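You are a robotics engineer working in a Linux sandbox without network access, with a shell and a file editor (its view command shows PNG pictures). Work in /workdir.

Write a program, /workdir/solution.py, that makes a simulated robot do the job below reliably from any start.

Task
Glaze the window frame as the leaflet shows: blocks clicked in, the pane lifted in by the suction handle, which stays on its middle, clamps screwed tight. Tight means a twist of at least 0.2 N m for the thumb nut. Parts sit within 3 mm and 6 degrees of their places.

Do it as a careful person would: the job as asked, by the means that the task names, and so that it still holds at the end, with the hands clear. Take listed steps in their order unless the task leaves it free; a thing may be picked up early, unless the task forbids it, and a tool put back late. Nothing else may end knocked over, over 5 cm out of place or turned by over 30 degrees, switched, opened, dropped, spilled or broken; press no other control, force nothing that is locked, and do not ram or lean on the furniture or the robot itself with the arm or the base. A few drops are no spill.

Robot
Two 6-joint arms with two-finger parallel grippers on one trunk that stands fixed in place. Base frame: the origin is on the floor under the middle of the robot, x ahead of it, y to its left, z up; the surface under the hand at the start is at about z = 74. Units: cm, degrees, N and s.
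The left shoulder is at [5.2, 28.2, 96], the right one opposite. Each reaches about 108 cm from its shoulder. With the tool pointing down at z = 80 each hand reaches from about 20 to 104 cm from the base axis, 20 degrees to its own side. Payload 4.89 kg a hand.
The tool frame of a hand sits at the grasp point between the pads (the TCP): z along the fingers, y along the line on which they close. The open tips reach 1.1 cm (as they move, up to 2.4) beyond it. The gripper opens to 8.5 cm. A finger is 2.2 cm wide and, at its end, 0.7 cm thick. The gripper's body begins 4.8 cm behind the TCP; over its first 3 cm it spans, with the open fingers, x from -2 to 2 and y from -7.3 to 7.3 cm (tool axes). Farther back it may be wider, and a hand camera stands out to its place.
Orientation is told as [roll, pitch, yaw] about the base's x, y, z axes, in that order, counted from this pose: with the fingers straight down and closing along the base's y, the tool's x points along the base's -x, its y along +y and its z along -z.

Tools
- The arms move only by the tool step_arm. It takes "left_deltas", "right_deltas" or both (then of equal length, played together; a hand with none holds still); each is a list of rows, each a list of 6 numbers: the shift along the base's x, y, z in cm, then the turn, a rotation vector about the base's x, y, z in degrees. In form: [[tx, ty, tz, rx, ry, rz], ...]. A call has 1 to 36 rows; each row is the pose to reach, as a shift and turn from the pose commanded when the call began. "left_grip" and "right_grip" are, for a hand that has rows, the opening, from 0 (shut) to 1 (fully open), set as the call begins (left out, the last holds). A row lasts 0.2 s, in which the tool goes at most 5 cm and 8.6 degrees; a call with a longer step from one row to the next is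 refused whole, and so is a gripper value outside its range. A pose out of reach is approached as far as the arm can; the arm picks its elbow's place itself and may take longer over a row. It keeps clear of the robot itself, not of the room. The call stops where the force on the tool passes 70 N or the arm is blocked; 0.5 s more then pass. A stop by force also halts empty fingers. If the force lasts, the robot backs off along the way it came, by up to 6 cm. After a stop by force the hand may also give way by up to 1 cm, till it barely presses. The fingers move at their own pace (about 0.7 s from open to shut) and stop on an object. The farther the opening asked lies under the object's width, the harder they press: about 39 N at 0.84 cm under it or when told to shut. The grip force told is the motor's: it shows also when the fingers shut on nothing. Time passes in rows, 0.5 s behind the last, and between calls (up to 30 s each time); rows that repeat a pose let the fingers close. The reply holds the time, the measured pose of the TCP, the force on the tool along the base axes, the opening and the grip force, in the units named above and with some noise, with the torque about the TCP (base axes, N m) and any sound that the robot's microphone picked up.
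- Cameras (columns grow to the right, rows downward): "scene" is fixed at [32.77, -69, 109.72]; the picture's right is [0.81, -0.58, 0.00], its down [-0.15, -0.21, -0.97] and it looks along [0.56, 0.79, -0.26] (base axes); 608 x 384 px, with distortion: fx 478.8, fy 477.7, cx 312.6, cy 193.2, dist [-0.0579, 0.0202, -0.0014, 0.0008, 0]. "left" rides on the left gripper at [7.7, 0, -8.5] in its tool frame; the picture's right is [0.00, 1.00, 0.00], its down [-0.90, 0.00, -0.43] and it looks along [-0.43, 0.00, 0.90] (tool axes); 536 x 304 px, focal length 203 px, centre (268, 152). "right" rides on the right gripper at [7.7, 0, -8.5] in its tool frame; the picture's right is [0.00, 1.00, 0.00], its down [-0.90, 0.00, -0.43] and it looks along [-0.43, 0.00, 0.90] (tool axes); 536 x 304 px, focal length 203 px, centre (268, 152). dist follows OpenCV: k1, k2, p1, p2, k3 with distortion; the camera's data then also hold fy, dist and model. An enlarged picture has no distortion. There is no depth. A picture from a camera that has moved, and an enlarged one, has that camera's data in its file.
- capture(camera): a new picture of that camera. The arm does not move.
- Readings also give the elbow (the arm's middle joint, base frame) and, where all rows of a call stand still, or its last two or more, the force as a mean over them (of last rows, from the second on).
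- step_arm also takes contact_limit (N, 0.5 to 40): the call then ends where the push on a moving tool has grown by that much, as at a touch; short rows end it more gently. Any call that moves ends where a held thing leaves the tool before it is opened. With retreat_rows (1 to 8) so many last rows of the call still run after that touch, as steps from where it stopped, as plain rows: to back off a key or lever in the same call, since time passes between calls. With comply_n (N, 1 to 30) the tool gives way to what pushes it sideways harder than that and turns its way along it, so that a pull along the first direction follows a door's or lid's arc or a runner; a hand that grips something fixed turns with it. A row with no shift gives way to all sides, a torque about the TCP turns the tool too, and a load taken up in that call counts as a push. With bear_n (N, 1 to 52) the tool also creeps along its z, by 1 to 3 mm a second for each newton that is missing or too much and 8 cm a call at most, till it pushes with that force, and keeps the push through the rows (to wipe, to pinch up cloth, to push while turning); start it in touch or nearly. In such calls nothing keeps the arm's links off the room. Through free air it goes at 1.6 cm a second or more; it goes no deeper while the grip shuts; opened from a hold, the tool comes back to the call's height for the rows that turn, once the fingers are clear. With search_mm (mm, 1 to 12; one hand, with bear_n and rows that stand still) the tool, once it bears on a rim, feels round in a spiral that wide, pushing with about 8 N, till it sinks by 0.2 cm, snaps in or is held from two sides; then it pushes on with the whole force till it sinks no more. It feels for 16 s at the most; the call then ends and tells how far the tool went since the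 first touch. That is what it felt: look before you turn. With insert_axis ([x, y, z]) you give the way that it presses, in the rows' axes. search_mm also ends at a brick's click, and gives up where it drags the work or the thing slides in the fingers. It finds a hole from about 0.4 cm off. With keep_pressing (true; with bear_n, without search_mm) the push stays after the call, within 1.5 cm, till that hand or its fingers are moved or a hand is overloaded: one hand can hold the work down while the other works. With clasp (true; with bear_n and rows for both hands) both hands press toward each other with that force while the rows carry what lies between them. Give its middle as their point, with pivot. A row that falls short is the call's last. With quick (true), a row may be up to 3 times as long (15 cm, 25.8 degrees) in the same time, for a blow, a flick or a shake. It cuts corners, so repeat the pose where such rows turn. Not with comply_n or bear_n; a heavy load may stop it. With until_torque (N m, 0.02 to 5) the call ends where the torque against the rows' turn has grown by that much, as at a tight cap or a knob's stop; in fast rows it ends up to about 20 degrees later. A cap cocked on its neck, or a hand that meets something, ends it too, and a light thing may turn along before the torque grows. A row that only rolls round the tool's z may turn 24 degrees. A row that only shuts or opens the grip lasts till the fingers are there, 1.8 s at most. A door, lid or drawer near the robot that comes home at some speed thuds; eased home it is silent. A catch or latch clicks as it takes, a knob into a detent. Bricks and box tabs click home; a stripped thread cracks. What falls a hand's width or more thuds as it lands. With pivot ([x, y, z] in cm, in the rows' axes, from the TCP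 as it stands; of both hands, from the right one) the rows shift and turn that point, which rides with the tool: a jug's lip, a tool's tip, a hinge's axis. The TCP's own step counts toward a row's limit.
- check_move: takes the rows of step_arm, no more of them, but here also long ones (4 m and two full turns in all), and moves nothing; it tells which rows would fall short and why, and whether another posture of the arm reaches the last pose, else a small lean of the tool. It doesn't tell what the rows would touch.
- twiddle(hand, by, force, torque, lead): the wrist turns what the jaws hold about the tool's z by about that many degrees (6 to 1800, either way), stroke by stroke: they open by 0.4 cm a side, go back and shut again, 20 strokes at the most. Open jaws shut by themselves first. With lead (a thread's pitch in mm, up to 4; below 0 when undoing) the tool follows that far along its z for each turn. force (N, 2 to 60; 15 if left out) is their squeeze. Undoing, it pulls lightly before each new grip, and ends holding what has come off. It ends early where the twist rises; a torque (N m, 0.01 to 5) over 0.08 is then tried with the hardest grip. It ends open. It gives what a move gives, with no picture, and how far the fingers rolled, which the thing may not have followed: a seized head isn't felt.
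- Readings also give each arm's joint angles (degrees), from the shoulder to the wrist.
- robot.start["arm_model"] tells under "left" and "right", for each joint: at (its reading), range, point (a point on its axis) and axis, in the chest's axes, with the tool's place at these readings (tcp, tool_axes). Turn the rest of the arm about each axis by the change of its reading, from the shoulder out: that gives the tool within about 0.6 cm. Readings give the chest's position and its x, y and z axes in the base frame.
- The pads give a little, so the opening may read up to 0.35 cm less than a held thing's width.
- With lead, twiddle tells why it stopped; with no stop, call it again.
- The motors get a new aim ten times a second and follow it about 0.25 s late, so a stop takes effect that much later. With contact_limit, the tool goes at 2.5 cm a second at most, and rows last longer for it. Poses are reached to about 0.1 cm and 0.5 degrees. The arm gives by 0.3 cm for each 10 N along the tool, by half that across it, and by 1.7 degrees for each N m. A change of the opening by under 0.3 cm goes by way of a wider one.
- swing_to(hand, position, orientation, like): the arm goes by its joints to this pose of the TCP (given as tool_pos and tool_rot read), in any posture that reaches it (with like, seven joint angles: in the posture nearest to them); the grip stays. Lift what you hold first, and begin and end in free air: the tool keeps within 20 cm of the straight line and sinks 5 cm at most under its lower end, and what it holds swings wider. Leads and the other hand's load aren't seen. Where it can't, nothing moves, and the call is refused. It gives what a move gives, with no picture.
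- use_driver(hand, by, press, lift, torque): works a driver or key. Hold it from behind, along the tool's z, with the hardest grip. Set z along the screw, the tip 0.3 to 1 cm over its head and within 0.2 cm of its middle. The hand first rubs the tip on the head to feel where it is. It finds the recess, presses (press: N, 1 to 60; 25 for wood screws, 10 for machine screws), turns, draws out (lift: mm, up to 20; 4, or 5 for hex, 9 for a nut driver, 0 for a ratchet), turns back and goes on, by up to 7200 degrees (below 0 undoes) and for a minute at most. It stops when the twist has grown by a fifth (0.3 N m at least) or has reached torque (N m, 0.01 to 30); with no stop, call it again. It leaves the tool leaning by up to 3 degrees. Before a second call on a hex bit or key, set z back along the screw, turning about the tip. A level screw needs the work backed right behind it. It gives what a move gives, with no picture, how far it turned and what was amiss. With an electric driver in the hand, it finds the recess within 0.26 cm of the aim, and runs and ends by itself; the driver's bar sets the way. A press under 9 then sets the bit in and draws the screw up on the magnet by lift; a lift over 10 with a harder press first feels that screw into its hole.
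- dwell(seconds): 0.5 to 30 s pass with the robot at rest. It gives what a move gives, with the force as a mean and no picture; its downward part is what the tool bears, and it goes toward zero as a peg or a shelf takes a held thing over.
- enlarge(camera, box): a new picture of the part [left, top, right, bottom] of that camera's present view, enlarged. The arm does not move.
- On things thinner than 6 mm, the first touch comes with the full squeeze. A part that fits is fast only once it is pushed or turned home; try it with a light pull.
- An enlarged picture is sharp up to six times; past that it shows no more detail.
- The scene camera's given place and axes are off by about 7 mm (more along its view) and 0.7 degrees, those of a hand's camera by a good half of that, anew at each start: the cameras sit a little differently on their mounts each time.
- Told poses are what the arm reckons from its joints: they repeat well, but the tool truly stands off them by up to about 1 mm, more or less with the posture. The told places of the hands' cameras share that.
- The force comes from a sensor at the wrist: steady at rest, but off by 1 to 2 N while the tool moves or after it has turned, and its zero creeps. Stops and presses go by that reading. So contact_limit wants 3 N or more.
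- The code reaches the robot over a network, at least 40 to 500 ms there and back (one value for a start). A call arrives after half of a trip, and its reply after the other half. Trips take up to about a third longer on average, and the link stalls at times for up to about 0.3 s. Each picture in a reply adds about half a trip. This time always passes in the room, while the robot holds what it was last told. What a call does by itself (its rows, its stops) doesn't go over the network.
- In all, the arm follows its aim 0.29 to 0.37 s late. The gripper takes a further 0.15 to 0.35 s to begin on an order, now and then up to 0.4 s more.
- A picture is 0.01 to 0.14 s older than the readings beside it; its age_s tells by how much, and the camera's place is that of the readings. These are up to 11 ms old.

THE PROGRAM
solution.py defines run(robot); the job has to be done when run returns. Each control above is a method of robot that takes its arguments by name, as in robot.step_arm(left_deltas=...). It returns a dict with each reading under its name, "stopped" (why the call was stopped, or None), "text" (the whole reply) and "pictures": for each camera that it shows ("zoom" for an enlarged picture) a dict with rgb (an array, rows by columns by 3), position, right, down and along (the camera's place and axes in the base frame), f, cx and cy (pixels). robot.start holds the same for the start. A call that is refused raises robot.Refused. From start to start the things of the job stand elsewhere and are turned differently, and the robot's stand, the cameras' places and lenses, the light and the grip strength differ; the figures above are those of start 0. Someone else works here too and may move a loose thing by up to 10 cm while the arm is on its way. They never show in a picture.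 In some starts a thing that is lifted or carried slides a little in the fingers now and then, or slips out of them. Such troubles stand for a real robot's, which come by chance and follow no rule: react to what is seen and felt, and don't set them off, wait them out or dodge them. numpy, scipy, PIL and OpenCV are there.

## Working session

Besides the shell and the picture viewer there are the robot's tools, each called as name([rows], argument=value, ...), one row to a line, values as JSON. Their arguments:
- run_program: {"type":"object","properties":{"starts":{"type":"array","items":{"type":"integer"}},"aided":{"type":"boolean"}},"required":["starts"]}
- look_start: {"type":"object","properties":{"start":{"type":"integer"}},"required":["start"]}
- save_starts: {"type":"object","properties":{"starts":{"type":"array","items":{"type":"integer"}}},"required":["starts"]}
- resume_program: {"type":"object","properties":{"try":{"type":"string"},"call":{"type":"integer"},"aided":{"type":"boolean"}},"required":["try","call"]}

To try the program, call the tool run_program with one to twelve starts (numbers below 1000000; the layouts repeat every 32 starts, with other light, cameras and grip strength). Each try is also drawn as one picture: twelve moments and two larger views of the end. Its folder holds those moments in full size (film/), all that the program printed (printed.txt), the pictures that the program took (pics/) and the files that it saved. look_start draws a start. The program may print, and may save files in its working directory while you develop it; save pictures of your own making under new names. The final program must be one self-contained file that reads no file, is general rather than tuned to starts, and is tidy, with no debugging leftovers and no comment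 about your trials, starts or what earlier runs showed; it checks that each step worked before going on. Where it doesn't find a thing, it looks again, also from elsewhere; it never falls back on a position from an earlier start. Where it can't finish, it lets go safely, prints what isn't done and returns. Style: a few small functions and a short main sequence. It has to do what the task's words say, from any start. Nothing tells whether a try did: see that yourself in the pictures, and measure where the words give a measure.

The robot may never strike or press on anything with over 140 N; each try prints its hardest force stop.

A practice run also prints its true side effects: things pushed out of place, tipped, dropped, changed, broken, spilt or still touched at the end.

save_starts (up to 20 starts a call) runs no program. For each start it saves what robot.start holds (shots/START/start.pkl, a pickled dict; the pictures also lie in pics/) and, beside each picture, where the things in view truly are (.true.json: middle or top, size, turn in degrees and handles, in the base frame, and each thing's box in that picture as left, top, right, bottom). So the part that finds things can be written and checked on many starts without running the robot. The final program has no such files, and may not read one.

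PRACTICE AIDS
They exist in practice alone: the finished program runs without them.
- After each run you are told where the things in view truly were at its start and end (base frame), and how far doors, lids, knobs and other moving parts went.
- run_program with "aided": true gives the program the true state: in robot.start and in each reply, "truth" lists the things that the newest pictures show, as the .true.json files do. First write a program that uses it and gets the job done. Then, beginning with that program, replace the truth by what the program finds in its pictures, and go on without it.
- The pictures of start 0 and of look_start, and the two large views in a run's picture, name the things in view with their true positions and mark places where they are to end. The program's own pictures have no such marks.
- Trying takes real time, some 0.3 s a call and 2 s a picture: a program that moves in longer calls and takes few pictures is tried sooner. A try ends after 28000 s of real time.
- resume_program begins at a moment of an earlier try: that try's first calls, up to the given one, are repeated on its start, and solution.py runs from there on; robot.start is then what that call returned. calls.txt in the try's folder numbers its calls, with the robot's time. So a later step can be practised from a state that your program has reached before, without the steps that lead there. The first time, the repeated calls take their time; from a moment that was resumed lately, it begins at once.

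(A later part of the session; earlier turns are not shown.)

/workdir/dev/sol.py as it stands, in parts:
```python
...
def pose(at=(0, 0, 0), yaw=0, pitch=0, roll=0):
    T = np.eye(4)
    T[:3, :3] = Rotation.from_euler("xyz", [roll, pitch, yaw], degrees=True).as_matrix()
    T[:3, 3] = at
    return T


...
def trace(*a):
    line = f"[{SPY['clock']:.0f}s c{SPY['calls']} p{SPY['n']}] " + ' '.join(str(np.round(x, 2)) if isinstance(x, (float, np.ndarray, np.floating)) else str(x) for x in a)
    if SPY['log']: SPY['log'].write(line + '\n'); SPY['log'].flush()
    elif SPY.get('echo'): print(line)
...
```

```bash
cd /workdir; cat > dev/tr.sh <<'EOF'
sed -e 's/; the commanded pose.*//' -e 's/stopped in row/ST/' -e 's/(right hand)//; s/(left hand)//' -e 's/pivot=\[[^]]*\]//' -e 's/insert_axis=\[[^]]*\]//' -e 's/the force on the tool changed by as much as was asked/CONTACT/' -e 's/the [a-z]* tool went since the first touch/went/' -e 's/it sank and bears again, or is held from two sides/SANK/' -e 's/until_torque/ut/' -e 's/, /,/g' runs/$1/trace.txt
EOF
sh dev/tr.sh 013_start1 | grep -A400 'PLAN glass' | grep -v 'identify\|grip=\|n=[0-9]* $' | cut -c1-190; 
```

```text
[251s c145 p66] PLAN glass clamp right [ 85.07 -38.01  74.05] [ 25.27 -15.     0.  ] [90.22  5.54 79.15] [ -0.07 -15.     0.  ] True
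[262s c148 p67]   TRUTH hover glass clamp est-true [0.09 0.02 0.05] dyaw -0.0 tilt est/true 0.0 0 [83.9,-38.6,74.6]
[273s c152 p68] load [ 0.05 -0.02 -0.05  0.01 -0.51  0.05] 1.0
[273s c152 p68]   TRUTH load glass clamp est-true [ 0.11 -0.04 -0.01] dyaw 0.2 tilt est/true 0.55 0 [88.9,5.5,83.0]
[282s c154 p68]   . r [89.31,5.51,82.22] [0.8,-14.8,0.6] F [0.0,0.9,-1.1] T [-0.03,-0.1,0.0] w 2.2 33.0 bear_n=8 search_mm=4  n=3 went: [-0.07,-0.11,0.02] | ST 3 : SANK
[282s c154 p68] insert [-0.05 -0.03  0.04  0.77 -0.31  0.93]
[285s c157 p69] sits glass clamp [-0.07 -0.04  0.    0.    0.    0.85] 0.95
[285s c157 p69]   TRUTH final glass clamp est-true [0.14 0.04 0.05] dyaw -1.07 tilt est/true 0.0 0 [88.8,5.5,79.7]
[285s c157 p69] PLAN glass clamp right [ 85.49 -29.47  74.05] [-25.49  -5.     0.  ] [90.21 -3.06 79.15] [-0.07 -5.    0.  ] True
[289s c159 p70]   TRUTH hover glass clamp est-true [ 0.06 -0.1   0.05] dyaw -0.31 tilt est/true 0.0 0 [84.3,-28.9,74.6]
[299s c163 p71] load [-0.07 -0.04  0.07  0.07 -0.45  0.11] 1.0
[299s c163 p71]   TRUTH load glass clamp est-true [ 0.04 -0.05  0.14] dyaw -0.24 tilt est/true 0.66 1 [88.8,-3.0,83.0]
[312s c165 p71]   . r [89.69,-2.92,82.1] [-0.7,-5.0,0.0] F [0.0,-0.7,1.3] T [0.01,0.06,-0.04] w 2.2 32.2 bear_n=8 search_mm=4  n=3 went: [-0.06,0.08,0.01] | ST 3 : SANK
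[312s c165 p71] insert [-0.01  0.02  0.14 -0.64 -0.45  0.13]
[314s c168 p72] sits glass clamp [0.01 0.06 0.   0.   0.   0.28] 0.92
[314s c168 p72]   TRUTH final glass clamp est-true [ 0.03 -0.16  0.05] dyaw -0.07 tilt est/true 0.0 0 [88.9,-2.9,79.7]
[314s c168 p72] PLAN glass clamp right [ 91.33 -22.27  74.05] [-39.64   0.     0.  ] [70.82  5.57 79.15] [-0.07  0.    0.  ] True
[318s c170 p73]   TRUTH hover glass clamp est-true [-0.04 -0.03  0.05] dyaw -0.02 tilt est/true 0.0 0 [92.2,-23.1,74.6]
[328s c174 p74] load [-0.06 -0.03  0.19  0.05  0.87 -0.08] 0.91
[328s c174 p74]   TRUTH load glass clamp est-true [-0.2  -0.04  0.28] dyaw -0.28 tilt est/true 0.79 1 [72.3,5.6,83.0]
[349s c176 p74]   . r [71.39,5.66,82.02] [-0.1,-1.0,0.3] F [0.8,-0.2,7.3] T [-0.03,0.05,-0.13] w 2.2 32.9 bear_n=8 search_mm=4  n=3 went: [-0.03,0.05,0.01]
[349s c176 p74] insert [-0.08  0.02  0.26 -0.05 -0.13  0.29]
[352s c179 p75] sits glass clamp [0.09 0.04 0.   0.   0.   0.11] 0.82
[352s c179 p75]   TRUTH final glass clamp est-true [-0.1  -0.14  0.05] dyaw -0.07 tilt est/true 0.0 0 [72.2,5.7,79.7]
[352s c179 p75] PLAN glass clamp right [ 90.45 -46.5   74.05] [67.21  0.    0.  ] [70.8  -5.03 79.15] [-0.07  0.    0.  ] True
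[357s c181 p76]   TRUTH hover glass clamp est-true [-0.02 -0.1   0.05] dyaw -0.15 tilt est/true 0.0 0 [91.0,-45.3,74.6]
[368s c185 p77] load [-0.1  -0.04  0.13 -0.    0.31  0.05] 0.85
[368s c185 p77]   TRUTH load glass clamp est-true [-0.15 -0.07  0.24] dyaw 0.15 tilt est/true 0.51 1 [72.1,-5.0,82.9]
[378s c187 p77]   . r [71.39,-5.08,82.02] [0.4,-0.5,-0.5] F [0.1,0.5,-2.3] T [-0.06,-0.07,0.08] w 2.2 33.0 bear_n=8 search_mm=4  n=3 went: [-0.1,-0.14,0.02] | ST 3 : SANK
[378s c187 p77] insert [-0.13 -0.1   0.2   0.39 -0.19 -0.38]
[380s c190 p78] sits glass clamp [-0.02 -0.07  0.    0.    0.   -0.1 ] 0.86
[380s c190 p78]   TRUTH final glass clamp est-true [-0.02  0.06  0.05] dyaw -0.07 tilt est/true 0.0 0 [72.1,-5.1,79.7]
[380s c190 p78] PLAN thumb nut left [ 63.95 -24.46  74.05] [-35.54  -5.     0.  ] [90.22  5.54 80.35] [29.93 -5.    0.  ] True
[399s c193 p79]   TRUTH hover thumb nut est-true [0.03 0.01 0.05] dyaw 0.47 tilt est/true 0.0 0 [63.9,-24.5,74.8]
[410s c197 p80] load [ 0.04 -0.02  0.09  0.09 -0.88 -0.01] 1.0
[410s c197 p80]   TRUTH load thumb nut est-true [-0.05 -0.06  0.07] dyaw -0.1 tilt est/true 0.98 0 [90.3,5.6,83.3]
[429s c199 p80]   . l [90.1,5.52,83.59] [-0.1,-4.1,33.9] F [-6.7,3.6,6.9] T [-0.1,0.35,-0.03] w 2.55 32.9 bear_n=6 search_mm=4  n=3 went: [0.04,0.0,-0.2]
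[429s c199 p80] insert [-0.02  0.01  0.42 -0.02  0.01  3.96]
[611s c280 p80]   . l [90.37,5.46,83.24] [0.3,-4.5,-36.6] F [0.3,-0.1,1.5] T [0.0,-0.26,-0.14] w 2.55 32.8  ut=0.24 n=13 ST 10 : the torque grew by the amount asked
[621s c288 p80]   . l [90.06,5.56,83.21] [-0.2,-4.1,22.3] F [-1.3,0.8,0.4] T [-0.08,-0.05,-0.2] w 2.55 32.6  ut=0.24 n=13 ST 3 : the torque grew by the amount asked
[625s c292 p80] screwed 2153.3 0 104
[627s c295 p81] sits thumb nut [-0.03  0.02  0.    0.    0.    0.35] 0.93
[627s c295 p81]   TRUTH final thumb nut est-true [ 0.02 -0.06  0.05] dyaw -0.07 tilt est/true 0.0 0 [90.2,5.6,81.1]
[627s c295 p81] PLAN thumb nut right [ 69.8  -52.43  74.05] [-13.55 -10.     0.  ] [90.21 -3.06 80.35] [ 79.93 -10.    -0.  ] True
[638s c298 p82]   TRUTH hover thumb nut est-true [ 0.07 -0.06  0.05] dyaw 0.07 tilt est/true 0.0 0 [69.8,-52.5,74.8]
[649s c302 p83] load [-0.15 -0.07 -0.07  0.02 -0.43 -0.  ] 1.0
[649s c302 p83]   TRUTH load thumb nut est-true [0.04 0.05 0.05] dyaw -0.11 tilt est/true 0.54 0 [90.2,-3.2,83.0]
[655s c304 p83]   . r [90.2,-3.05,83.98] [0.0,-9.3,79.9] F [-0.3,-0.7,4.5] T [0.0,0.15,-0.05] w 2.64 33.1 bear_n=6 search_mm=4  n=3 went: [0.01,0.01,-0.01] | ST 3 : SANK
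[655s c304 p83] insert [-0.01  0.    0.61 -0.26  0.07 -0.02]
[831s c377 p83]   . r [90.32,-2.99,83.4] [0.6,-9.8,18.8] F [-0.4,0.1,-2.1] T [-0.11,-0.2,-0.15] w 2.55 32.8  ut=0.24 n=14 ST 9 : the torque grew by the amount asked
[840s c385 p83]   . r [90.18,-3.09,83.34] [0.1,-9.4,76.4] F [-0.9,0.2,0.8] T [-0.01,0.06,-0.19] w 2.55 32.6  ut=0.24 n=14 ST 2 : the torque grew by the amount asked
[844s c389 p83] screwed 2077.2 0 112
[846s c392 p84] sits thumb nut [-0.01  0.04  0.    0.    0.   -0.61] 0.94
[846s c392 p84]   TRUTH final thumb nut est-true [ 0.01 -0.06  0.05] dyaw -0.07 tilt est/true 0.0 0 [90.2,-3.0,81.1]
[846s c392 p84] PLAN thumb nut right [ 72.25 -38.63  74.05] [-11.34   0.     0.  ] [70.82  5.57 80.35] [-175.07    0.      0.  ] True
[851s c394 p85]   TRUTH hover thumb nut est-true [-0.03  0.01  0.05] dyaw -0.13 tilt est/true 0.0 0 [72.3,-38.7,74.8]
[863s c398 p86] load [-0.08  0.04  0.01  0.09  0.68 -0.01] 0.8
[863s c398 p86]   TRUTH load thumb nut est-true [-0.01 -0.01  0.06] dyaw -0.41 tilt est/true 0.48 1 [70.9,5.6,83.2]
[875s c400 p86]   . r [70.82,5.62,83.65] [0.5,-0.1,-176.8] F [2.6,0.7,5.2] T [-0.06,0.32,-0.15] w 2.55 32.8 bear_n=6 search_mm=4  n=3 went: [-0.02,0.02,-0.05] | ST 3 : SANK
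[875s c400 p86] insert [-0.01 -0.04  0.54 -0.55 -0.62 -1.74]
[944s c413 p86]   . r [70.83,5.65,83.38] [-0.1,-1.0,-96.9] F [-4.3,-2.0,-8.1] T [-0.06,-0.54,0.23] w 2.6 33.1  ut=0.24 n=36 ST 34 : the torque grew by the amount asked
[1016s c433 p86]   . r [70.81,5.61,83.03] [-0.1,-0.4,-8.9] F [-1.1,-0.9,-5.2] T [-0.02,-0.24,0.01] w 2.6 33.3  ut=0.24 n=36 ST 23 : the torque grew by the amount asked
[1027s c441 p86]   . r [70.83,5.6,83.07] [0.2,-0.6,157.6] F [-1.6,0.1,0.8] T [-0.08,-0.03,-0.22] w 2.55 32.9  ut=0.24 n=36 ST 3 : the torque grew by the amount asked
[1031s c445 p86] screwed 2184.2 0 320
[1033s c448 p87] sits thumb nut [-0.03 -0.02  0.    0.    0.    0.68] 0.73
[1033s c448 p87]   TRUTH final thumb nut est-true [ 0.02 -0.03  0.05] dyaw -0.07 tilt est/true 0.0 0 [70.8,5.6,81.1]
[1033s c448 p87] PLAN thumb nut right [ 85.54 -20.58  74.05] [8.2 0.  0. ] [70.8  -5.03 80.35] [179.93   0.     0.  ] True
[1038s c450 p88]   TRUTH hover thumb nut est-true [-0.02 -0.01  0.05] dyaw -0.1 tilt est/true 0.0 0 [85.6,-20.6,74.8]
[1049s c454 p89] load [-0.13 -0.   -0.03  0.02  0.96  0.01] 0.88
[1049s c454 p89]   TRUTH load thumb nut est-true [-0.01 -0.06  0.02] dyaw -0.09 tilt est/true 0.96 1 [71.0,-5.0,83.2]
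[1056s c456 p89]   . r [70.75,-5.01,83.73] [-0.3,-0.6,-179.9] F [2.4,1.7,4.9] T [0.03,0.3,-0.1] w 2.55 32.7 bear_n=6 search_mm=4  n=3 went: [-0.01,-0.01,-0.01] | ST 3 : SANK
[1056s c456 p89] insert [-0.04  0.01  0.58  0.28 -0.36  0.17]
[1121s c469 p89]   . r [70.74,-5.1,83.42] [0.3,-1.0,-124.4] F [-3.5,-2.2,-9.0] T [-0.06,-0.47,0.18] w 2.55 33.1  ut=0.24 n=36 ST 36 : the torque grew by the amount asked
[1142s c477 p89]   . r [70.8,-5.0,83.36] [0.1,-1.0,-108.2] F [-3.5,-1.8,-8.3] T [-0.07,-0.43,0.19] w 2.6 32.8  ut=0.24 n=36 ST 36 : the torque grew by the amount asked
[1146s c481 p89] screwed 1424.2 0 320
[1149s c484 p90] sits thumb nut [-0.06 -0.11  0.    0.    0.    1.04] 0.81
[1149s c484 p90]   TRUTH final thumb nut est-true [ 0.   -0.03 -0.15] dyaw -0.07 tilt est/true 0.0 0 [70.8,-5.0,81.3]
```

```bash
cd /workdir; sh dev/tr.sh 013_start3 | grep -A400 'PLAN thumb' | grep -v 'identify\|grip=\|n=[0-9]* $' | cut -c1-190; sh dev/tr.sh 013_start2 | grep -v '   \. ' | tail -14 | cut -c1-190;  sh dev/tr.sh 013_start1 | tail -28 | cut -c1-190
```

```text
[396s c178 p60] PLAN thumb nut right [ 69.96 -32.07  74.02] [  3.41 -30.    -0.  ] [95.1   0.48 80.32] [ 75.15 -30.    -0.  ] True
[410s c180 p61]   TRUTH hover thumb nut est-true [ 0.02 -0.18  0.02] dyaw -0.22 tilt est/true 0.0 0 [70.1,-31.9,74.8]
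[422s c184 p62] load [-0.07 -0.07  0.05  0.05 -0.42 -0.06] 0.96
[422s c184 p62]   TRUTH load thumb nut est-true [-0.05 -0.21  0.11] dyaw 0.28 tilt est/true 0.62 0 [95.2,0.6,83.1]
[428s c186 p62]   . r [95.1,0.13,84.06] [-0.1,-29.6,75.3] F [-2.2,-2.3,1.5] T [0.29,-0.22,-0.13] w 2.65 41.7 bear_n=6 search_mm=4  n=3 went: [0.01,0.01,0.0] | ST 3 : SANK
[428s c186 p62] insert [ 0.08 -0.03  0.68  0.02 -0.02  0.07]
[763s c323 p62]   . r [95.06,0.21,84.35] [-0.9,-28.1,74.8] F [9.3,-1.6,1.5] T [-0.14,-0.02,-0.05] w 2.56 42.1 n=26 stops so far: 1,the hardest at 70 N | ST 4 : the force on the tool passed i
[764s c324 p62]   . r [94.8,-0.07,87.83] [-1.0,-27.9,74.1] F [0.6,0.2,-0.9] T [0.01,0.07,0.05] w 0.0 31.9 n=25 stops so far: 1,the hardest at 70 N | ST 5 : the held thing left the tool
[636s c314 p140] identify thumb nut [ 84.47 -47.06  74.03] [43.35  0.    0.  ] 0.9
[661s c325 p145] identify glass clamp [105.85 -14.32  74.03] [-146.23    0.      0.  ] 1.0
[661s c325 p145] PLAN glass clamp right [105.85 -14.32  74.03] [ 33.77 -45.    -0.  ] [63.92  0.11 74.03] [ -0.05 -45.     0.  ] False
[674s c332 p148] identify thumb nut [ 67.86 -15.23  74.03] [20.37  0.    0.  ] 0.89
[674s c333 p149] identify thumb nut [ 74.83 -23.15  74.03] [28.56  0.    0.  ] 0.83
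[674s c334 p150] identify thumb nut [ 78.9  -37.43  74.03] [1.15 0.   0.  ] 0.93
[674s c335 p151] identify thumb nut [ 84.47 -47.11  74.03] [5.07 0.   0.  ] 0.9
[699s c346 p156] identify glass clamp [105.81 -14.32  74.03] [-146.07    0.      0.  ] 1.0
[699s c346 p156] PLAN glass clamp right [105.81 -14.32  74.03] [ 33.93 -45.     0.  ] [63.92  0.11 74.03] [ -0.05 -45.     0.  ] False
[712s c353 p159] identify thumb nut [ 67.88 -15.21  74.03] [22.26  0.    0.  ] 0.91
[712s c354 p160] identify thumb nut [ 74.84 -23.12  74.03] [39.87  0.    0.  ] 0.79
[712s c355 p161] identify thumb nut [ 78.91 -37.4   74.03] [45.89  0.    0.  ] 0.93
[712s c356 p162] identify thumb nut [ 84.48 -47.08  74.03] [-5.04  0.    0.  ] 0.9
[737s c367 p167] identify glass clamp [105.79 -14.32  74.03] [-146.29    0.      0.  ] 1.0
[1073s c460 p89]   . r [70.73,-4.97,83.67] [0.0,-1.1,163.9] F [-0.9,-2.5,0.0] T [-0.07,0.03,0.02] w 2.55 33.3 n=1 right_grip=0.0 
[1084s c461 p89]   . r [70.79,-5.07,83.61] [-0.3,-1.2,-124.2] F [-6.4,1.3,-9.1] T [-0.08,-0.52,0.22] w 2.55 33.0  ut=0.24 n=36 
[1085s c462 p89]   . r [70.87,-5.17,83.58] [-0.3,-1.2,-124.2] F [-4.1,-1.3,-8.7] T [-0.08,-0.54,0.19] w 3.67 0.0 n=1 right_grip=0.43 
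[1090s c463 p89]   . r [70.81,-4.92,83.6] [0.1,-1.1,164.0] F [-0.5,-0.2,-0.1] T [0.04,-0.07,-0.03] w 3.67 0.1 n=19 
[1092s c464 p89]   . r [70.82,-5.01,83.61] [0.3,-1.1,163.9] F [-1.2,-3.0,0.3] T [0.02,-0.04,-0.01] w 2.64 32.9 n=1 right_grip=0.0 
[1102s c465 p89]   . r [70.81,-5.02,83.54] [0.0,-1.0,-124.1] F [-7.7,-1.5,-8.2] T [-0.11,-0.47,0.22] w 2.64 32.9  ut=0.24 n=36 
[1103s c466 p89]   . r [70.91,-5.01,83.52] [0.0,-1.0,-124.1] F [-3.6,-0.9,-8.9] T [-0.14,-0.48,0.22] w 3.61 0.0 n=1 right_grip=0.43 
[1108s c467 p89]   . r [70.73,-4.92,83.51] [0.1,-1.0,164.3] F [-0.1,-0.1,0.2] T [0.01,0.0,-0.01] w 3.61 0.0 n=19 
[1109s c468 p89]   . r [70.74,-4.99,83.53] [0.0,-1.0,163.7] F [0.0,0.7,0.9] T [-0.07,0.0,0.02] w 2.6 32.6 n=1 right_grip=0.0 
[1121s c469 p89]   . r [70.74,-5.1,83.42] [0.3,-1.0,-124.4] F [-3.5,-2.2,-9.0] T [-0.06,-0.47,0.18] w 2.55 33.1  ut=0.24 n=36 ST 36 : the torque grew by the amount asked
[1122s c470 p89]   . r [70.74,-5.1,83.42] [0.3,-1.0,-124.3] F [-3.6,-1.8,-9.3] T [-0.02,-0.49,0.18] w 2.55 32.4 n=1 
[1123s c471 p89]   . r [70.74,-5.1,83.42] [0.3,-1.0,-124.3] F [-3.3,-1.7,-9.4] T [-0.04,-0.47,0.19] w 2.55 33.2 n=1 
[1124s c472 p89]   . r [70.74,-5.1,83.42] [0.3,-1.0,-124.3] F [-3.5,-1.6,-9.1] T [-0.04,-0.5,0.18] w 2.55 32.5 n=1 
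[1125s c473 p89]   . r [70.74,-5.1,83.42] [0.3,-1.0,-124.3] F [-3.5,-1.4,-9.1] T [-0.07,-0.47,0.19] w 2.55 33.3 n=1 
[1126s c474 p89]   . r [70.74,-5.1,83.42] [0.3,-1.0,-124.3] F [-3.1,-1.4,-9.2] T [-0.06,-0.43,0.21] w 3.67 0.0 n=1 right_grip=0.43 
[1131s c475 p89]   . r [70.8,-5.02,83.44] [-0.1,-1.2,164.1] F [0.0,-0.1,0.0] T [0.02,0.0,-0.01] w 3.67 0.0 n=19 
[1132s c476 p89]   . r [70.81,-5.0,83.43] [-0.1,-1.2,163.9] F [0.5,0.3,-0.4] T [0.06,0.04,-0.01] w 2.64 32.3 n=1 right_grip=0.0 
[1142s c477 p89]   . r [70.8,-5.0,83.36] [0.1,-1.0,-108.2] F [-3.5,-1.8,-8.3] T [-0.07,-0.43,0.19] w 2.6 32.8  ut=0.24 n=36 ST 36 : the torque grew by the amount asked
[1143s c478 p89]   . r [70.8,-5.0,83.36] [0.1,-1.0,-108.2] F [-3.3,-1.1,-8.0] T [-0.11,-0.46,0.19] w 2.6 32.6 n=1 
[1144s c479 p89]   . r [70.8,-5.0,83.36] [0.1,-1.0,-108.1] F [-3.3,-1.0,-8.3] T [-0.11,-0.48,0.19] w 2.6 32.7 n=1 
[1145s c480 p89]   . r [70.8,-5.0,83.36] [0.1,-1.0,-108.1] F [-3.4,-1.3,-8.1] T [-0.06,-0.49,0.2] w 2.6 33.0 n=1 
[1146s c481 p89]   . r [70.8,-5.0,83.36] [0.1,-1.0,-108.1] F [-3.4,-1.4,-8.3] T [-0.07,-0.48,0.21] w 2.6 32.0 n=1 
[1146s c481 p89] screwed 1424.2 0 320
[1147s c482 p89]   . r [70.8,-5.0,83.36] [0.1,-1.0,-108.1] F [-3.5,-1.4,-8.3] T [-0.06,-0.49,0.21] w 3.72 0.2 n=1 right_grip=0.44 
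[1149s c483 p89]   . r [70.77,-5.02,86.83] [0.1,-1.0,-108.1] F [-2.8,-1.0,-8.8] T [-0.11,-0.39,0.21] w 3.72 0.1 n=2 
[1149s c484 p90] sits thumb nut [-0.06 -0.11  0.    0.    0.    1.04] 0.81
[1149s c484 p90]   TRUTH final thumb nut est-true [ 0.   -0.03 -0.15] dyaw -0.07 tilt est/true 0.0 0 [70.8,-5.0,81.3]
[1154s c485 p90]   . r [52.09,-49.96,101.89] [-0.1,-0.1,0.1] F [-1.4,-0.6,-4.9] T [-0.05,-0.19,0.12] w 3.72 0.1 n=20 
```

```bash
cd /workdir && wc -l src/*.py && cat src/a_geometry.py src/b_seeing.py
```

```text
  187 src/a_geometry.py
  259 src/b_seeing.py
  133 src/c_moving.py
  172 src/d_bench.py
   80 src/e_planning.py
  198 src/f_handling.py
 1029 total
"""Glaze the window frame: setting blocks, pane with its suction handle, clamps, thumb nuts.

Lengths are in cm, angles in degrees; poses are 4 x 4 matrices. A hand's pose has its origin at
the TCP, z toward the wrist, y along the closing line and x away from the hand's camera.
"""
from dataclasses import dataclass
from functools import cache
from itertools import pairwise, product

import cv2
import numpy as np
from numpy.linalg import inv, norm
from scipy.ndimage import gaussian_filter1d, minimum_filter1d
from scipy.optimize import least_squares
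from scipy.spatial.transform import Rotation


class Stuck(Exception):
    """The job cannot go on."""


class Retry(Exception):
    """A step did not work and is to be begun anew."""


# ---------------------------------------------------------------- geometry

def pose(at=(0, 0, 0), yaw=0, pitch=0, roll=0):
    T = np.eye(4)
    T[:3, :3] = Rotation.from_euler("xyz", [roll, pitch, yaw], degrees=True).as_matrix()
    T[:3, 3] = at
    return T


def nudge(T, shift, turn=(0, 0, 0)):
    """T shifted, and turned about its own origin, both in the outer axes."""
    out = T.copy()
    out[:3, :3] = cv2.Rodrigues(np.radians(np.asarray(turn, float)))[0] @ T[:3, :3]
    out[:3, 3] += shift
    return out


def raised(T, height):
    return nudge(T, (0, 0, height))


def at(T):
    return T[:3, 3]


def angles(T):
    """Yaw, pitch and roll."""
    return Rotation.from_matrix(T[:3, :3]).as_euler("xyz", degrees=True)[::-1]


def tilt(T):
    return np.degrees(np.arccos(np.clip(T[2, 2], -1, 1)))


def change(A, B):
    """The shift and the rotation vector that take A to B."""
    turn = Rotation.from_matrix(B[:3, :3] @ A[:3, :3].T).as_rotvec(degrees=True)
    return np.r_[at(B) - at(A), turn]


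def placed(T, points):
    return np.asarray(points, float) @ T[:3, :3].T + at(T)


def wrap(angle, period=360):
    return (angle + period / 2) % period - period / 2


def unit(v):
    return v / (norm(v, axis=-1, keepdims=True) + 1e-12)


def grid(xs, ys, zs):
    return np.array(list(product(xs, ys, zs)), float)


def turned(*profile):
    """The corners of a solid of revolution with these (radius, z) pairs."""
    a = np.radians(np.arange(0, 360, 12))
    return np.vstack([np.c_[r * np.cos(a), r * np.sin(a), np.full(len(a), z)] for r, z in profile])


def bevelled(*levels):
    """The corners of a box with these (half x, half y, bevel, z) sections."""
    return np.vstack([grid((-x, x), (-y, y), [z])
                      for a, b, c, z in levels for x, y in ((a - c, b), (a, b - c))])


def extruded(half, *profile):
    return np.vstack([grid([x], (-half, half), [z]) for x, z in profile])


def filled(corners):
    """Points on the lines between a solid's corners."""
    few = corners[::len(corners) // 40 + 1]
    return np.vstack([corners] + [(s * few[:, None] + (1 - s) * few).reshape(-1, 3) for s in (0.2, 0.4)])


def outline(corners, radius, spots):
    """Points and outward normals round a level polygon that is grown by a radius."""
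    corners = np.c_[corners, np.zeros(len(corners))]
    ends = np.roll(corners, -1, 0)
    sides = unit(np.cross(ends - corners, (0, 0, 1)))
    rows = []
    for a, b, n, after in zip(corners, ends, sides, np.roll(sides, -1, 0)):
        rows += [(a + (b - a) * s, n) for s in spots]
        rows += [(b, unit(n + (after - n) * s)) for s in (0.2, 0.4, 0.6, 0.8) if radius]
    points, normals = np.transpose(rows, (1, 0, 2))
    return points + radius * normals, normals


# ---------------------------------------------------------------- the kit's shapes

# Colour weights that rise from a thing of that colour to its background.
DARK, BLUE, RED = np.array([[1 / 3, 1 / 3, 1 / 3], [0.7, 0.3, -1], [-1, 0.6, 0.4]], np.float32)

NOMINAL_TABLE = 74  # its true height is felt

# The frame's origin lies on its gasket; its bands run round the corners of the pane.
PANE_CORNERS = [(5.5, -5.46), (5.5, 9), (-5.5, 9), (-5.5, -8.4)]
FRAME_BANDS = [(6.5, 1.3), (2.1, 0.4), (-1.2, 0.6)]  # radius, brightness
PANE_BANDS = [(2, 0.15), (-0.6, 0.7)]
TABLE, BOARD, POCKET, STAND, RIM, STUD_TOP = -3.8, -3.2, -0.7, 1.1, 1.3, 3.4  # heights
NUT_START, NUT_SEAT, THREAD_PITCH = 3.1, 2.5, 0.1
POCKETS = [pose((x, y, POCKET)) for x, y in ((5.7, 5.6), (5.7, -3), (-5.7, 5.6), (-5.7, -5))]
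STUDS = [pose((np.sign(x) * 9.7, y, 0), 180 * (x < 0)) for x, y, _ in map(at, POCKETS)]
PANE_MIDDLE = pose((0, 1, 0), 90)
LEAFLET_HALF, LEAFLET_TOP = 21, np.array([14.1, 0, 26.5])


def band(radius, z=0.0):
    return outline(PANE_CORNERS, radius, (0, 1) if radius > 0 else (0.12, 0.88))[0] + (0, 0, z)


@dataclass(eq=False)
class Kind:
    """A sort of part. Its origin lies in its foot, on the axis that it is fitted along."""
    name: str
    pieces: list  # convex solids; it is found by the first one's colour, and gripped across its y
    shades: list  # colour weights for their outlines
    period: float  # it is the same after this turn about z
    grip: tuple  # where the fingertips hold it for fitting
    entry: float  # how far it sinks into its place
    push: float  # the force that seats it
    lies: tuple = (pose(),)  # the ways it can rest, upright first
    holes: tuple = ()  # outlines and their shades, seen from the side that they lie on

    def __post_init__(self):
        self.corners = np.vstack(self.pieces)
        self.size = np.ptp(self.corners, axis=0)
        self.middle = self.corners.min(0) + self.size / 2


BLOCK = Kind("setting block",
             [bevelled((0.62, 1.02, 0.07, 0), (0.69, 1.09, 0.14, 0.07), (0.69, 1.09, 0.14, 1.45),
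                       (0.54, 0.94, 0.05, 1.6))],
             [BLUE], period=180, grip=(0, 0, 0.9), entry=-POCKET, push=14,
             lies=(pose(), pose(pitch=90), pose(roll=90)))
CLAMP = Kind("glass clamp",
             [extruded(1.1, (-1.4, 0), (-1.4, 1.2), (-2.59, 1.2), (-3.78, 0.51), (-3.78, 0)),
              extruded(1.1, (-1.4, 0), (-1.4, 1.2), (1.22, 1.2), (1.22, 0))],
             [RED, None], period=360, grip=(-0.55, 0, 0.45), entry=STUD_TOP - RIM, push=8,
             lies=(pose(), pose(roll=90), pose(roll=-90), pose(roll=180)),
             holes=((turned((0.36, 1.2)), DARK), (turned((0.36, 0)), DARK)))
NUT = Kind("thumb nut",
           [turned((1.31, 0.6), (1.31, 1.5), (1.22, 1.6)), turned((0.8, 0), (0.8, 0.6))],
           [DARK, None], period=1, grip=(0, 0, 0.45), entry=STUD_TOP - NUT_SEAT, push=6,
           lies=(pose(), pose(pitch=90), pose(pitch=180)),
           holes=((turned((0.32, 1.6)), DARK), (turned((0.32, 0)), DARK)))
HANDLE = Kind("suction handle",
              [bevelled((1.7, 0.9, 0.25, 1), (1.7, 0.9, 0.25, 4.9), (1.45, 0.65, 0.15, 5.2)),
               turned((1.8, 0.7), (1.8, 1), (1.5, 1.3)), turned((2.5, 0), (2.5, 0.2), (1.8, 0.7))],
              [RED, RED, DARK], period=180, grip=(0, 0, 2.1), entry=0, push=8)
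SLAB = placed(inv(PANE_MIDDLE), np.vstack([band(2), band(2, -0.4)]))
WINDOW = placed(inv(PANE_MIDDLE), [(4.9, -5, 0), (4.9, 8.4, 0), (-4.9, 8.4, 0), (-4.9, -7.62, 0)])
GLASS = Kind("bare pane", [SLAB], [DARK], period=360, grip=(), entry=0, push=0, holes=((WINDOW, -DARK),))
PANE = Kind("pane", HANDLE.pieces + [WINDOW, SLAB], HANDLE.shades + [-DARK, None],
            period=360, grip=HANDLE.grip, entry=0.4, push=6)


# ---------------------------------------------------------------- seeing

class View:
    """A hand camera's picture; mount corrects the camera's told pose."""

    def __init__(self, picture, mount):
        self.rgb = picture["rgb"].astype(np.float32)
        self.f, self.centre = picture["f"], np.array([picture["cx"], picture["cy"]]) - 0.5
        axes = np.c_[picture["right"], picture["down"], picture["along"]]
        self.told = pose(picture["position"])
        self.told[:3, :3] = Rotation.from_matrix(axes).as_matrix()
        self.camera = self.told @ mount
        self.clear = np.ones(self.rgb.shape[:2], np.uint8)  # 0 where the fingers are in the way

    def project(self, points):
        p = (points - at(self.camera)) @ self.camera[:3, :3]
        return p[..., :2] / np.maximum(p[..., 2:], 0.1) * self.f + self.centre

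    def scale(self, points):
        """Pixels to the cm at these points."""
        return self.f / np.maximum((points - at(self.camera)) @ self.camera[:3, 2], 1)

    def onto(self, pixel, z):
        """The point at that height which a pixel shows."""
        ray = self.camera[:3, :3] @ np.r_[(pixel - self.centre) / self.f, 1]
        return at(self.camera) + ray * (z - self.camera[2, 3]) / min(ray[2], -0.01)

    def shows(self, pixels, margin=3):
        inside = np.clip(pixels, margin, np.subtract(self.clear.shape[::-1], margin + 1))
        return np.all(inside == pixels, -1) & (self.clear[tuple(np.int32(inside).T[::-1])].T > 0)

    def colours(self, pixels):
        return cv2.remap(self.rgb, pixels.astype(np.float32), None, cv2.INTER_LINEAR,
                         borderMode=cv2.BORDER_REPLICATE)


def wall_edges(view, T, contour, inward_z, outward_z, sign):
    """The dark-to-light edge of an upright wall, whose height hangs on the side it is seen from."""
    points, normals = contour
    eye = placed(inv(T), at(view.camera))
    points = np.c_[points[:, :2], np.where(((points - eye) * normals).sum(1) > 0, inward_z, outward_z)]
    along = np.cross((0, 0, 0.01), normals)
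    tangents = view.project(placed(T, points + along)) - view.project(placed(T, points))
    return points, sign * unit(tangents)[:, ::-1] * (-1, 1), np.tile(DARK, (len(points), 1))


def frame_edges(view, T):
    walls = [wall_edges(view, T, outline(PANE_CORNERS, 2.12, np.linspace(0.03, 0.97, 14)), 0, 0.88, 1)]
    for pocket in POCKETS:
        corners = at(pocket)[:2] + np.array([(1, -1), (1, 1), (-1, 1), (-1, -1)]) * (0.737, 1.137)
        walls.append(wall_edges(view, T, outline(corners, 0, np.linspace(0.25, 0.75, 4)), POCKET, 0, -1))
    return map(np.vstack, zip(*walls))


def hull(pixels):
    return cv2.convexHull(pixels.astype(np.float32), returnPoints=False)[:, 0]


def layers(view, kind, T):
    """A part's pieces and visible holes, the farthest first: outline in space and picture, shade."""
    eye = placed(inv(T), at(view.camera))
    pieces = sorted(zip(kind.pieces, kind.shades), key=lambda pair: -norm(pair[0].mean(0) - eye))
    holes = [(rim, shade) for rim, shade in kind.holes if (eye - rim[0])[2] * (rim[0] - kind.middle)[2] > 0]
    for corners, shade in pieces + holes:
        pixels = view.project(placed(T, corners)).astype(np.float32)
        yield corners[hull(pixels)], pixels[hull(pixels)], shade


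def part_edges(kind):
    """The edge model of a part: the outlines of its coloured pieces, where no other covers them."""
    def edges(view, T):
        shapes, rows = list(layers(view, kind, T)), []
        for i, (corners, pixels, shade) in enumerate(shapes):
            if shade is None:
                continue
            covers = [p for j, (_, p, s) in enumerate(shapes) if j > i or (j < i and s is shade is RED)]
            sides, spans = np.roll(pixels, -1, 0) - pixels, np.roll(corners, -1, 0) - corners
            way = np.r_[0, np.cumsum(norm(sides, axis=1))] / view.scale(at(T))
            for s in np.interp(np.arange(0.02, way[-1] - 0.02, 0.13), way, range(len(way))):
                k, share = int(s), s % 1
                pixel = (pixels[k] + sides[k] * share).tolist()
                if all(cv2.pointPolygonTest(cover, pixel, True) < -2 for cover in covers):
                    rows.append((corners[k] + spans[k] * share, unit(sides[k])[::-1] * (1, -1), shade))
        return map(np.array, zip(*rows))
    return edges


def match_edges(view, T, model, reach):
    """Seek the model's edges in the picture, up to reach (cm) across them."""
    points, normals, shades = model(view, T)
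    pixels = view.project(placed(T, points))
    limit = np.clip(reach * view.scale(placed(T, points)), 2, 60)
    steps = np.arange(-limit.max() - 3, limit.max() + 3, 0.5)
    lines = pixels[:, None] + steps[:, None] * normals[:, None]
    aside = (normals[:, ::-1] * (1, -1))[:, None]
    rgb = np.mean([view.colours(lines + k * aside) for k in (-1.2, 0, 1.2)], 0)
    level = (rgb * shades[:, None]).sum(2)
    slope = gaussian_filter1d(level, 1.5, order=1)
    contrast = (np.roll(level, -4, 1) - np.roll(level, 4, 1)) / (minimum_filter1d(rgb.mean(2), 9) + 15)
    peaks = (slope >= np.roll(slope, 1, 1)) & (slope > np.roll(slope, -1, 1))
    score = np.where(peaks & (abs(steps) <= limit[:, None]), contrast, 0)
    found = np.flatnonzero((score.max(1) > 0.3) & view.shows(pixels))
    best = score.argmax(1)[found]
    a, b, c = (slope[found, best + k] for k in (-1, 0, 1))
    offset = steps[best] + 0.25 * (a - c) / (a - 2 * b + c)
    targets = pixels[found] + offset[:, None] * normals[found]
    return points[found], normals[found], targets, max(view.shows(pixels).sum(), len(points) / 3)


def misfit(view, T, matches):
    points, normals, targets, _ = matches
    return ((view.project(placed(T, points)) - targets) * normals).sum(1)


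def agreement(view, T, model):
    """The share of the model's edges that the picture bears out."""
    matches = match_edges(view, T, model, 0.15)
    return np.sum(abs(misfit(view, T, matches)) < max(1.0, 0.06 * view.scale(at(T)))) / matches[3]


def fit(view, kind, guess, leeway, axes=np.eye(3), reaches=(0.5, 0.25, 0.12)):
    """Refine a part's pose by its edges; leeway is its likely error along and about the axes."""
    def moved(x):
        return nudge(guess, *(x * leeway).reshape(2, 3) @ axes.T)

    def errors(x, matches, soft):
        e = misfit(view, moved(x), matches) / soft
        return np.r_[np.sign(e) * np.sqrt(np.log1p(e * e)), x]

    x, model = np.zeros(6), part_edges(kind)
    for reach in reaches:
        soft = max(0.7, reach * view.scale(at(guess)) / 4)
        x = least_squares(errors, x, args=(match_edges(view, moved(x), model, reach), soft), max_nfev=12).x
    return moved(x), agreement(view, moved(x), model)


def calibrate(views, frame):
    """The frame's pose (its height is known) and the camera's mounting error, from several views."""
    def adopt(x):
        mount = nudge(np.eye(4), x[:3], x[3:6])
        for view in views:
            view.camera = view.told @ mount
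        return nudge(frame, (x[6], x[7], 0), (0, 0, x[8])), mount

    x = np.zeros(9)
    for reach in (1.2, 0.8, 0.4, 0.2, 0.1):
        matches = [match_edges(view, adopt(x)[0], frame_edges, reach) for view in views]

        def errors(x):
            T = adopt(x)[0]
            return np.concatenate([misfit(view, T, m) for view, m in zip(views, matches)] + [0.3 * x])
        x = least_squares(errors, x, loss="cauchy", f_scale=4 * reach, max_nfev=15).x
    return adopt(x)


def find_ring(view, z, bands, taken=(0, 0)):
    """The rough pose of the frame or the pane by its bands, and how well it matches (up to 1)."""
    cell, half = 0.4, 35
    xs, ys = np.arange(40, 125, cell), np.arange(-60, 80, cell)
    points = np.dstack(np.meshgrid(xs, ys, z, indexing="ij"))
    top = view.colours(view.project(points)).mean(2)
    top[~view.shows(view.project(points))] = np.median(top)
    free = np.uint8(norm(points[half:-half, half:-half, :2] - taken[:2], axis=2) > 18)
    found = []
    for yaw in range(-180, 180, 4):
        shape = np.ones((2 * half + 1,) * 2, np.float32)
        for radius, brightness in bands:
            ring = placed(pose(yaw=yaw), band(radius))[:, 1::-1] / cell + half
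            cv2.fillPoly(shape, [np.int32(ring * 16)], brightness, shift=4)
        _, score, _, (j, i) = cv2.minMaxLoc(cv2.matchTemplate(top, shape, cv2.TM_CCOEFF_NORMED), free)
        found.append((pose((xs[i + half], ys[j + half], z), yaw), score))
    return max(found, key=lambda ring: ring[1])


def find_leaflet(view, table):
    """The middle of the leaflet's foot, by its paper being warmer in colour than what is round it."""
    red, green = cv2.blur(view.rgb, (3, 3)).transpose(2, 0, 1)[:2]
    warmth = (red - green) / (green + 40)
    across, up = np.array([0, LEAFLET_HALF, 0]), unit(LEAFLET_TOP)
    rim = [(across * s, up) for s in np.linspace(-0.95, 0.95, 14)]
    rim += [(across * side + LEAFLET_TOP * s, -unit(across) * side)
            for side in (-1, 1) for s in np.linspace(0.05, 0.8, 10)]
    points, inward = np.transpose(rim, (1, 0, 2))
    spots = grid(np.arange(12, 45, 0.7), np.arange(-30, 30, 0.7), [0]) + table
    best = []
    for yaw in np.arange(-30, 31, 2.5):
        inner, outer = (view.project(spots[:, None] + placed(pose(yaw=yaw), points + d * inward))
                        for d in (0.6, -0.9))
        step = np.subtract(*(cv2.remap(warmth, p.astype(np.float32), None, cv2.INTER_LINEAR,
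                                       borderMode=cv2.BORDER_REPLICATE) for p in (inner, outer)))
        score = np.clip(step, -0.04, 0.04).mean(1)
        best.append((score.max(), yaw, score.argmax()))
    _, yaw, i = max(best)
    return pose(spots[i], yaw)


def colour_mask(view, kind):
    r, g, b = cv2.blur(view.rgb, (2, 2)).transpose(2, 0, 1)
    if kind is BLOCK:
        return (b > 1.7 * r + 8) & (b > 1.25 * g)
    if kind is NUT:
        top = np.maximum(np.maximum(r, g), b)
        grey = top < 1.5 * np.minimum(np.minimum(r, g), b) + 8
        return grey & (top < 0.6 * np.percentile(top, 75))
    return (r > 1.55 * g + 8) & (r > 1.55 * b + 8)


def blobs(view, kind, floor):
    """The points at which things of this kind's colour and size are seen."""
    piece = kind.pieces[0]
    count, _, stats, centres = cv2.connectedComponentsWithStats(colour_mask(view, kind) * view.clear)
    found = []
    for (left, top, wide, high, area), centre in zip(stats[1:], centres[1:]):
        if area < 12 or min(left, top, *np.subtract(view.clear.shape, (top + high, left + wide))) == 0:
            continue
        point = view.onto(centre, floor + piece[:, 2].mean())
        pixels = view.project(piece - piece.mean(0) + point)
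        expected = cv2.contourArea(pixels[hull(pixels)].astype(np.float32))
        if 0.45 < area / expected < 2 and area > 0.35 * wide * high:
            found.append(point)
    return found


def likeness(view, kind, T, box):
    """How much of the colour within a box of the picture the part's pieces explain at this pose."""
    (left, top), (right, bottom) = box
    rgb = view.rgb[top:bottom:2, left:right:2]
    labels = np.zeros(rgb.shape[:2], np.uint8)
    for label, (_, pixels, _) in enumerate(layers(view, kind, T), 1):
        cv2.fillConvexPoly(labels, np.int32((pixels - (left, top)) * 8), label, shift=4)
    labels, rgb = labels.ravel(), rgb.reshape(-1, 3)
    values = rgb - 0.7 * rgb.mean(1, keepdims=True)
    values -= values.mean(0)
    sums = np.array([np.bincount(labels, v) for v in values.T])
    return (sums ** 2 / (np.bincount(labels) + 1e-6)).sum() / (values ** 2).sum()


def resting(kind, point, floor, attitude):
    """The part in this attitude on the floor, with its coloured piece over or under the point."""
    x, y, _ = point - placed(attitude, kind.pieces[0].mean(0))
    return nudge(attitude, (x, y, floor - placed(attitude, kind.corners)[:, 2].min()))


def identify(view, kind, point, floor):
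    """The pose of the part that shows at this point, or None if it is no such part."""
    reach = 1.25 * norm(kind.corners - kind.pieces[0].mean(0), axis=1).max() * view.scale(point)
    box = np.clip(view.project(point) + [[-reach], [reach]], 0, view.rgb.shape[1::-1]).astype(int)
    found = []
    for lie in kind.lies:
        guesses = [resting(kind, point, floor, pose(yaw=yaw) @ lie) for yaw in range(0, 360, 10)]
        guess = max(guesses, key=lambda T: likeness(view, kind, T, box))
        for height, slope, doubt in ((0, 0, 0), (0.3, 5, 0.2)):
            T, share = fit(view, kind, guess, (0.5, 0.5, height, slope, slope, 15))
            found.append((share + likeness(view, kind, T, box) - doubt - 0.1 * (tilt(lie) > 1), share, T))
    _, share, T = max(found, key=lambda entry: entry[0])
    trace("identify", kind.name, at(T), angles(T), share)  # DEV
    return T if share > 0.55 else None


# ---------------------------------------------------------------- moving
```

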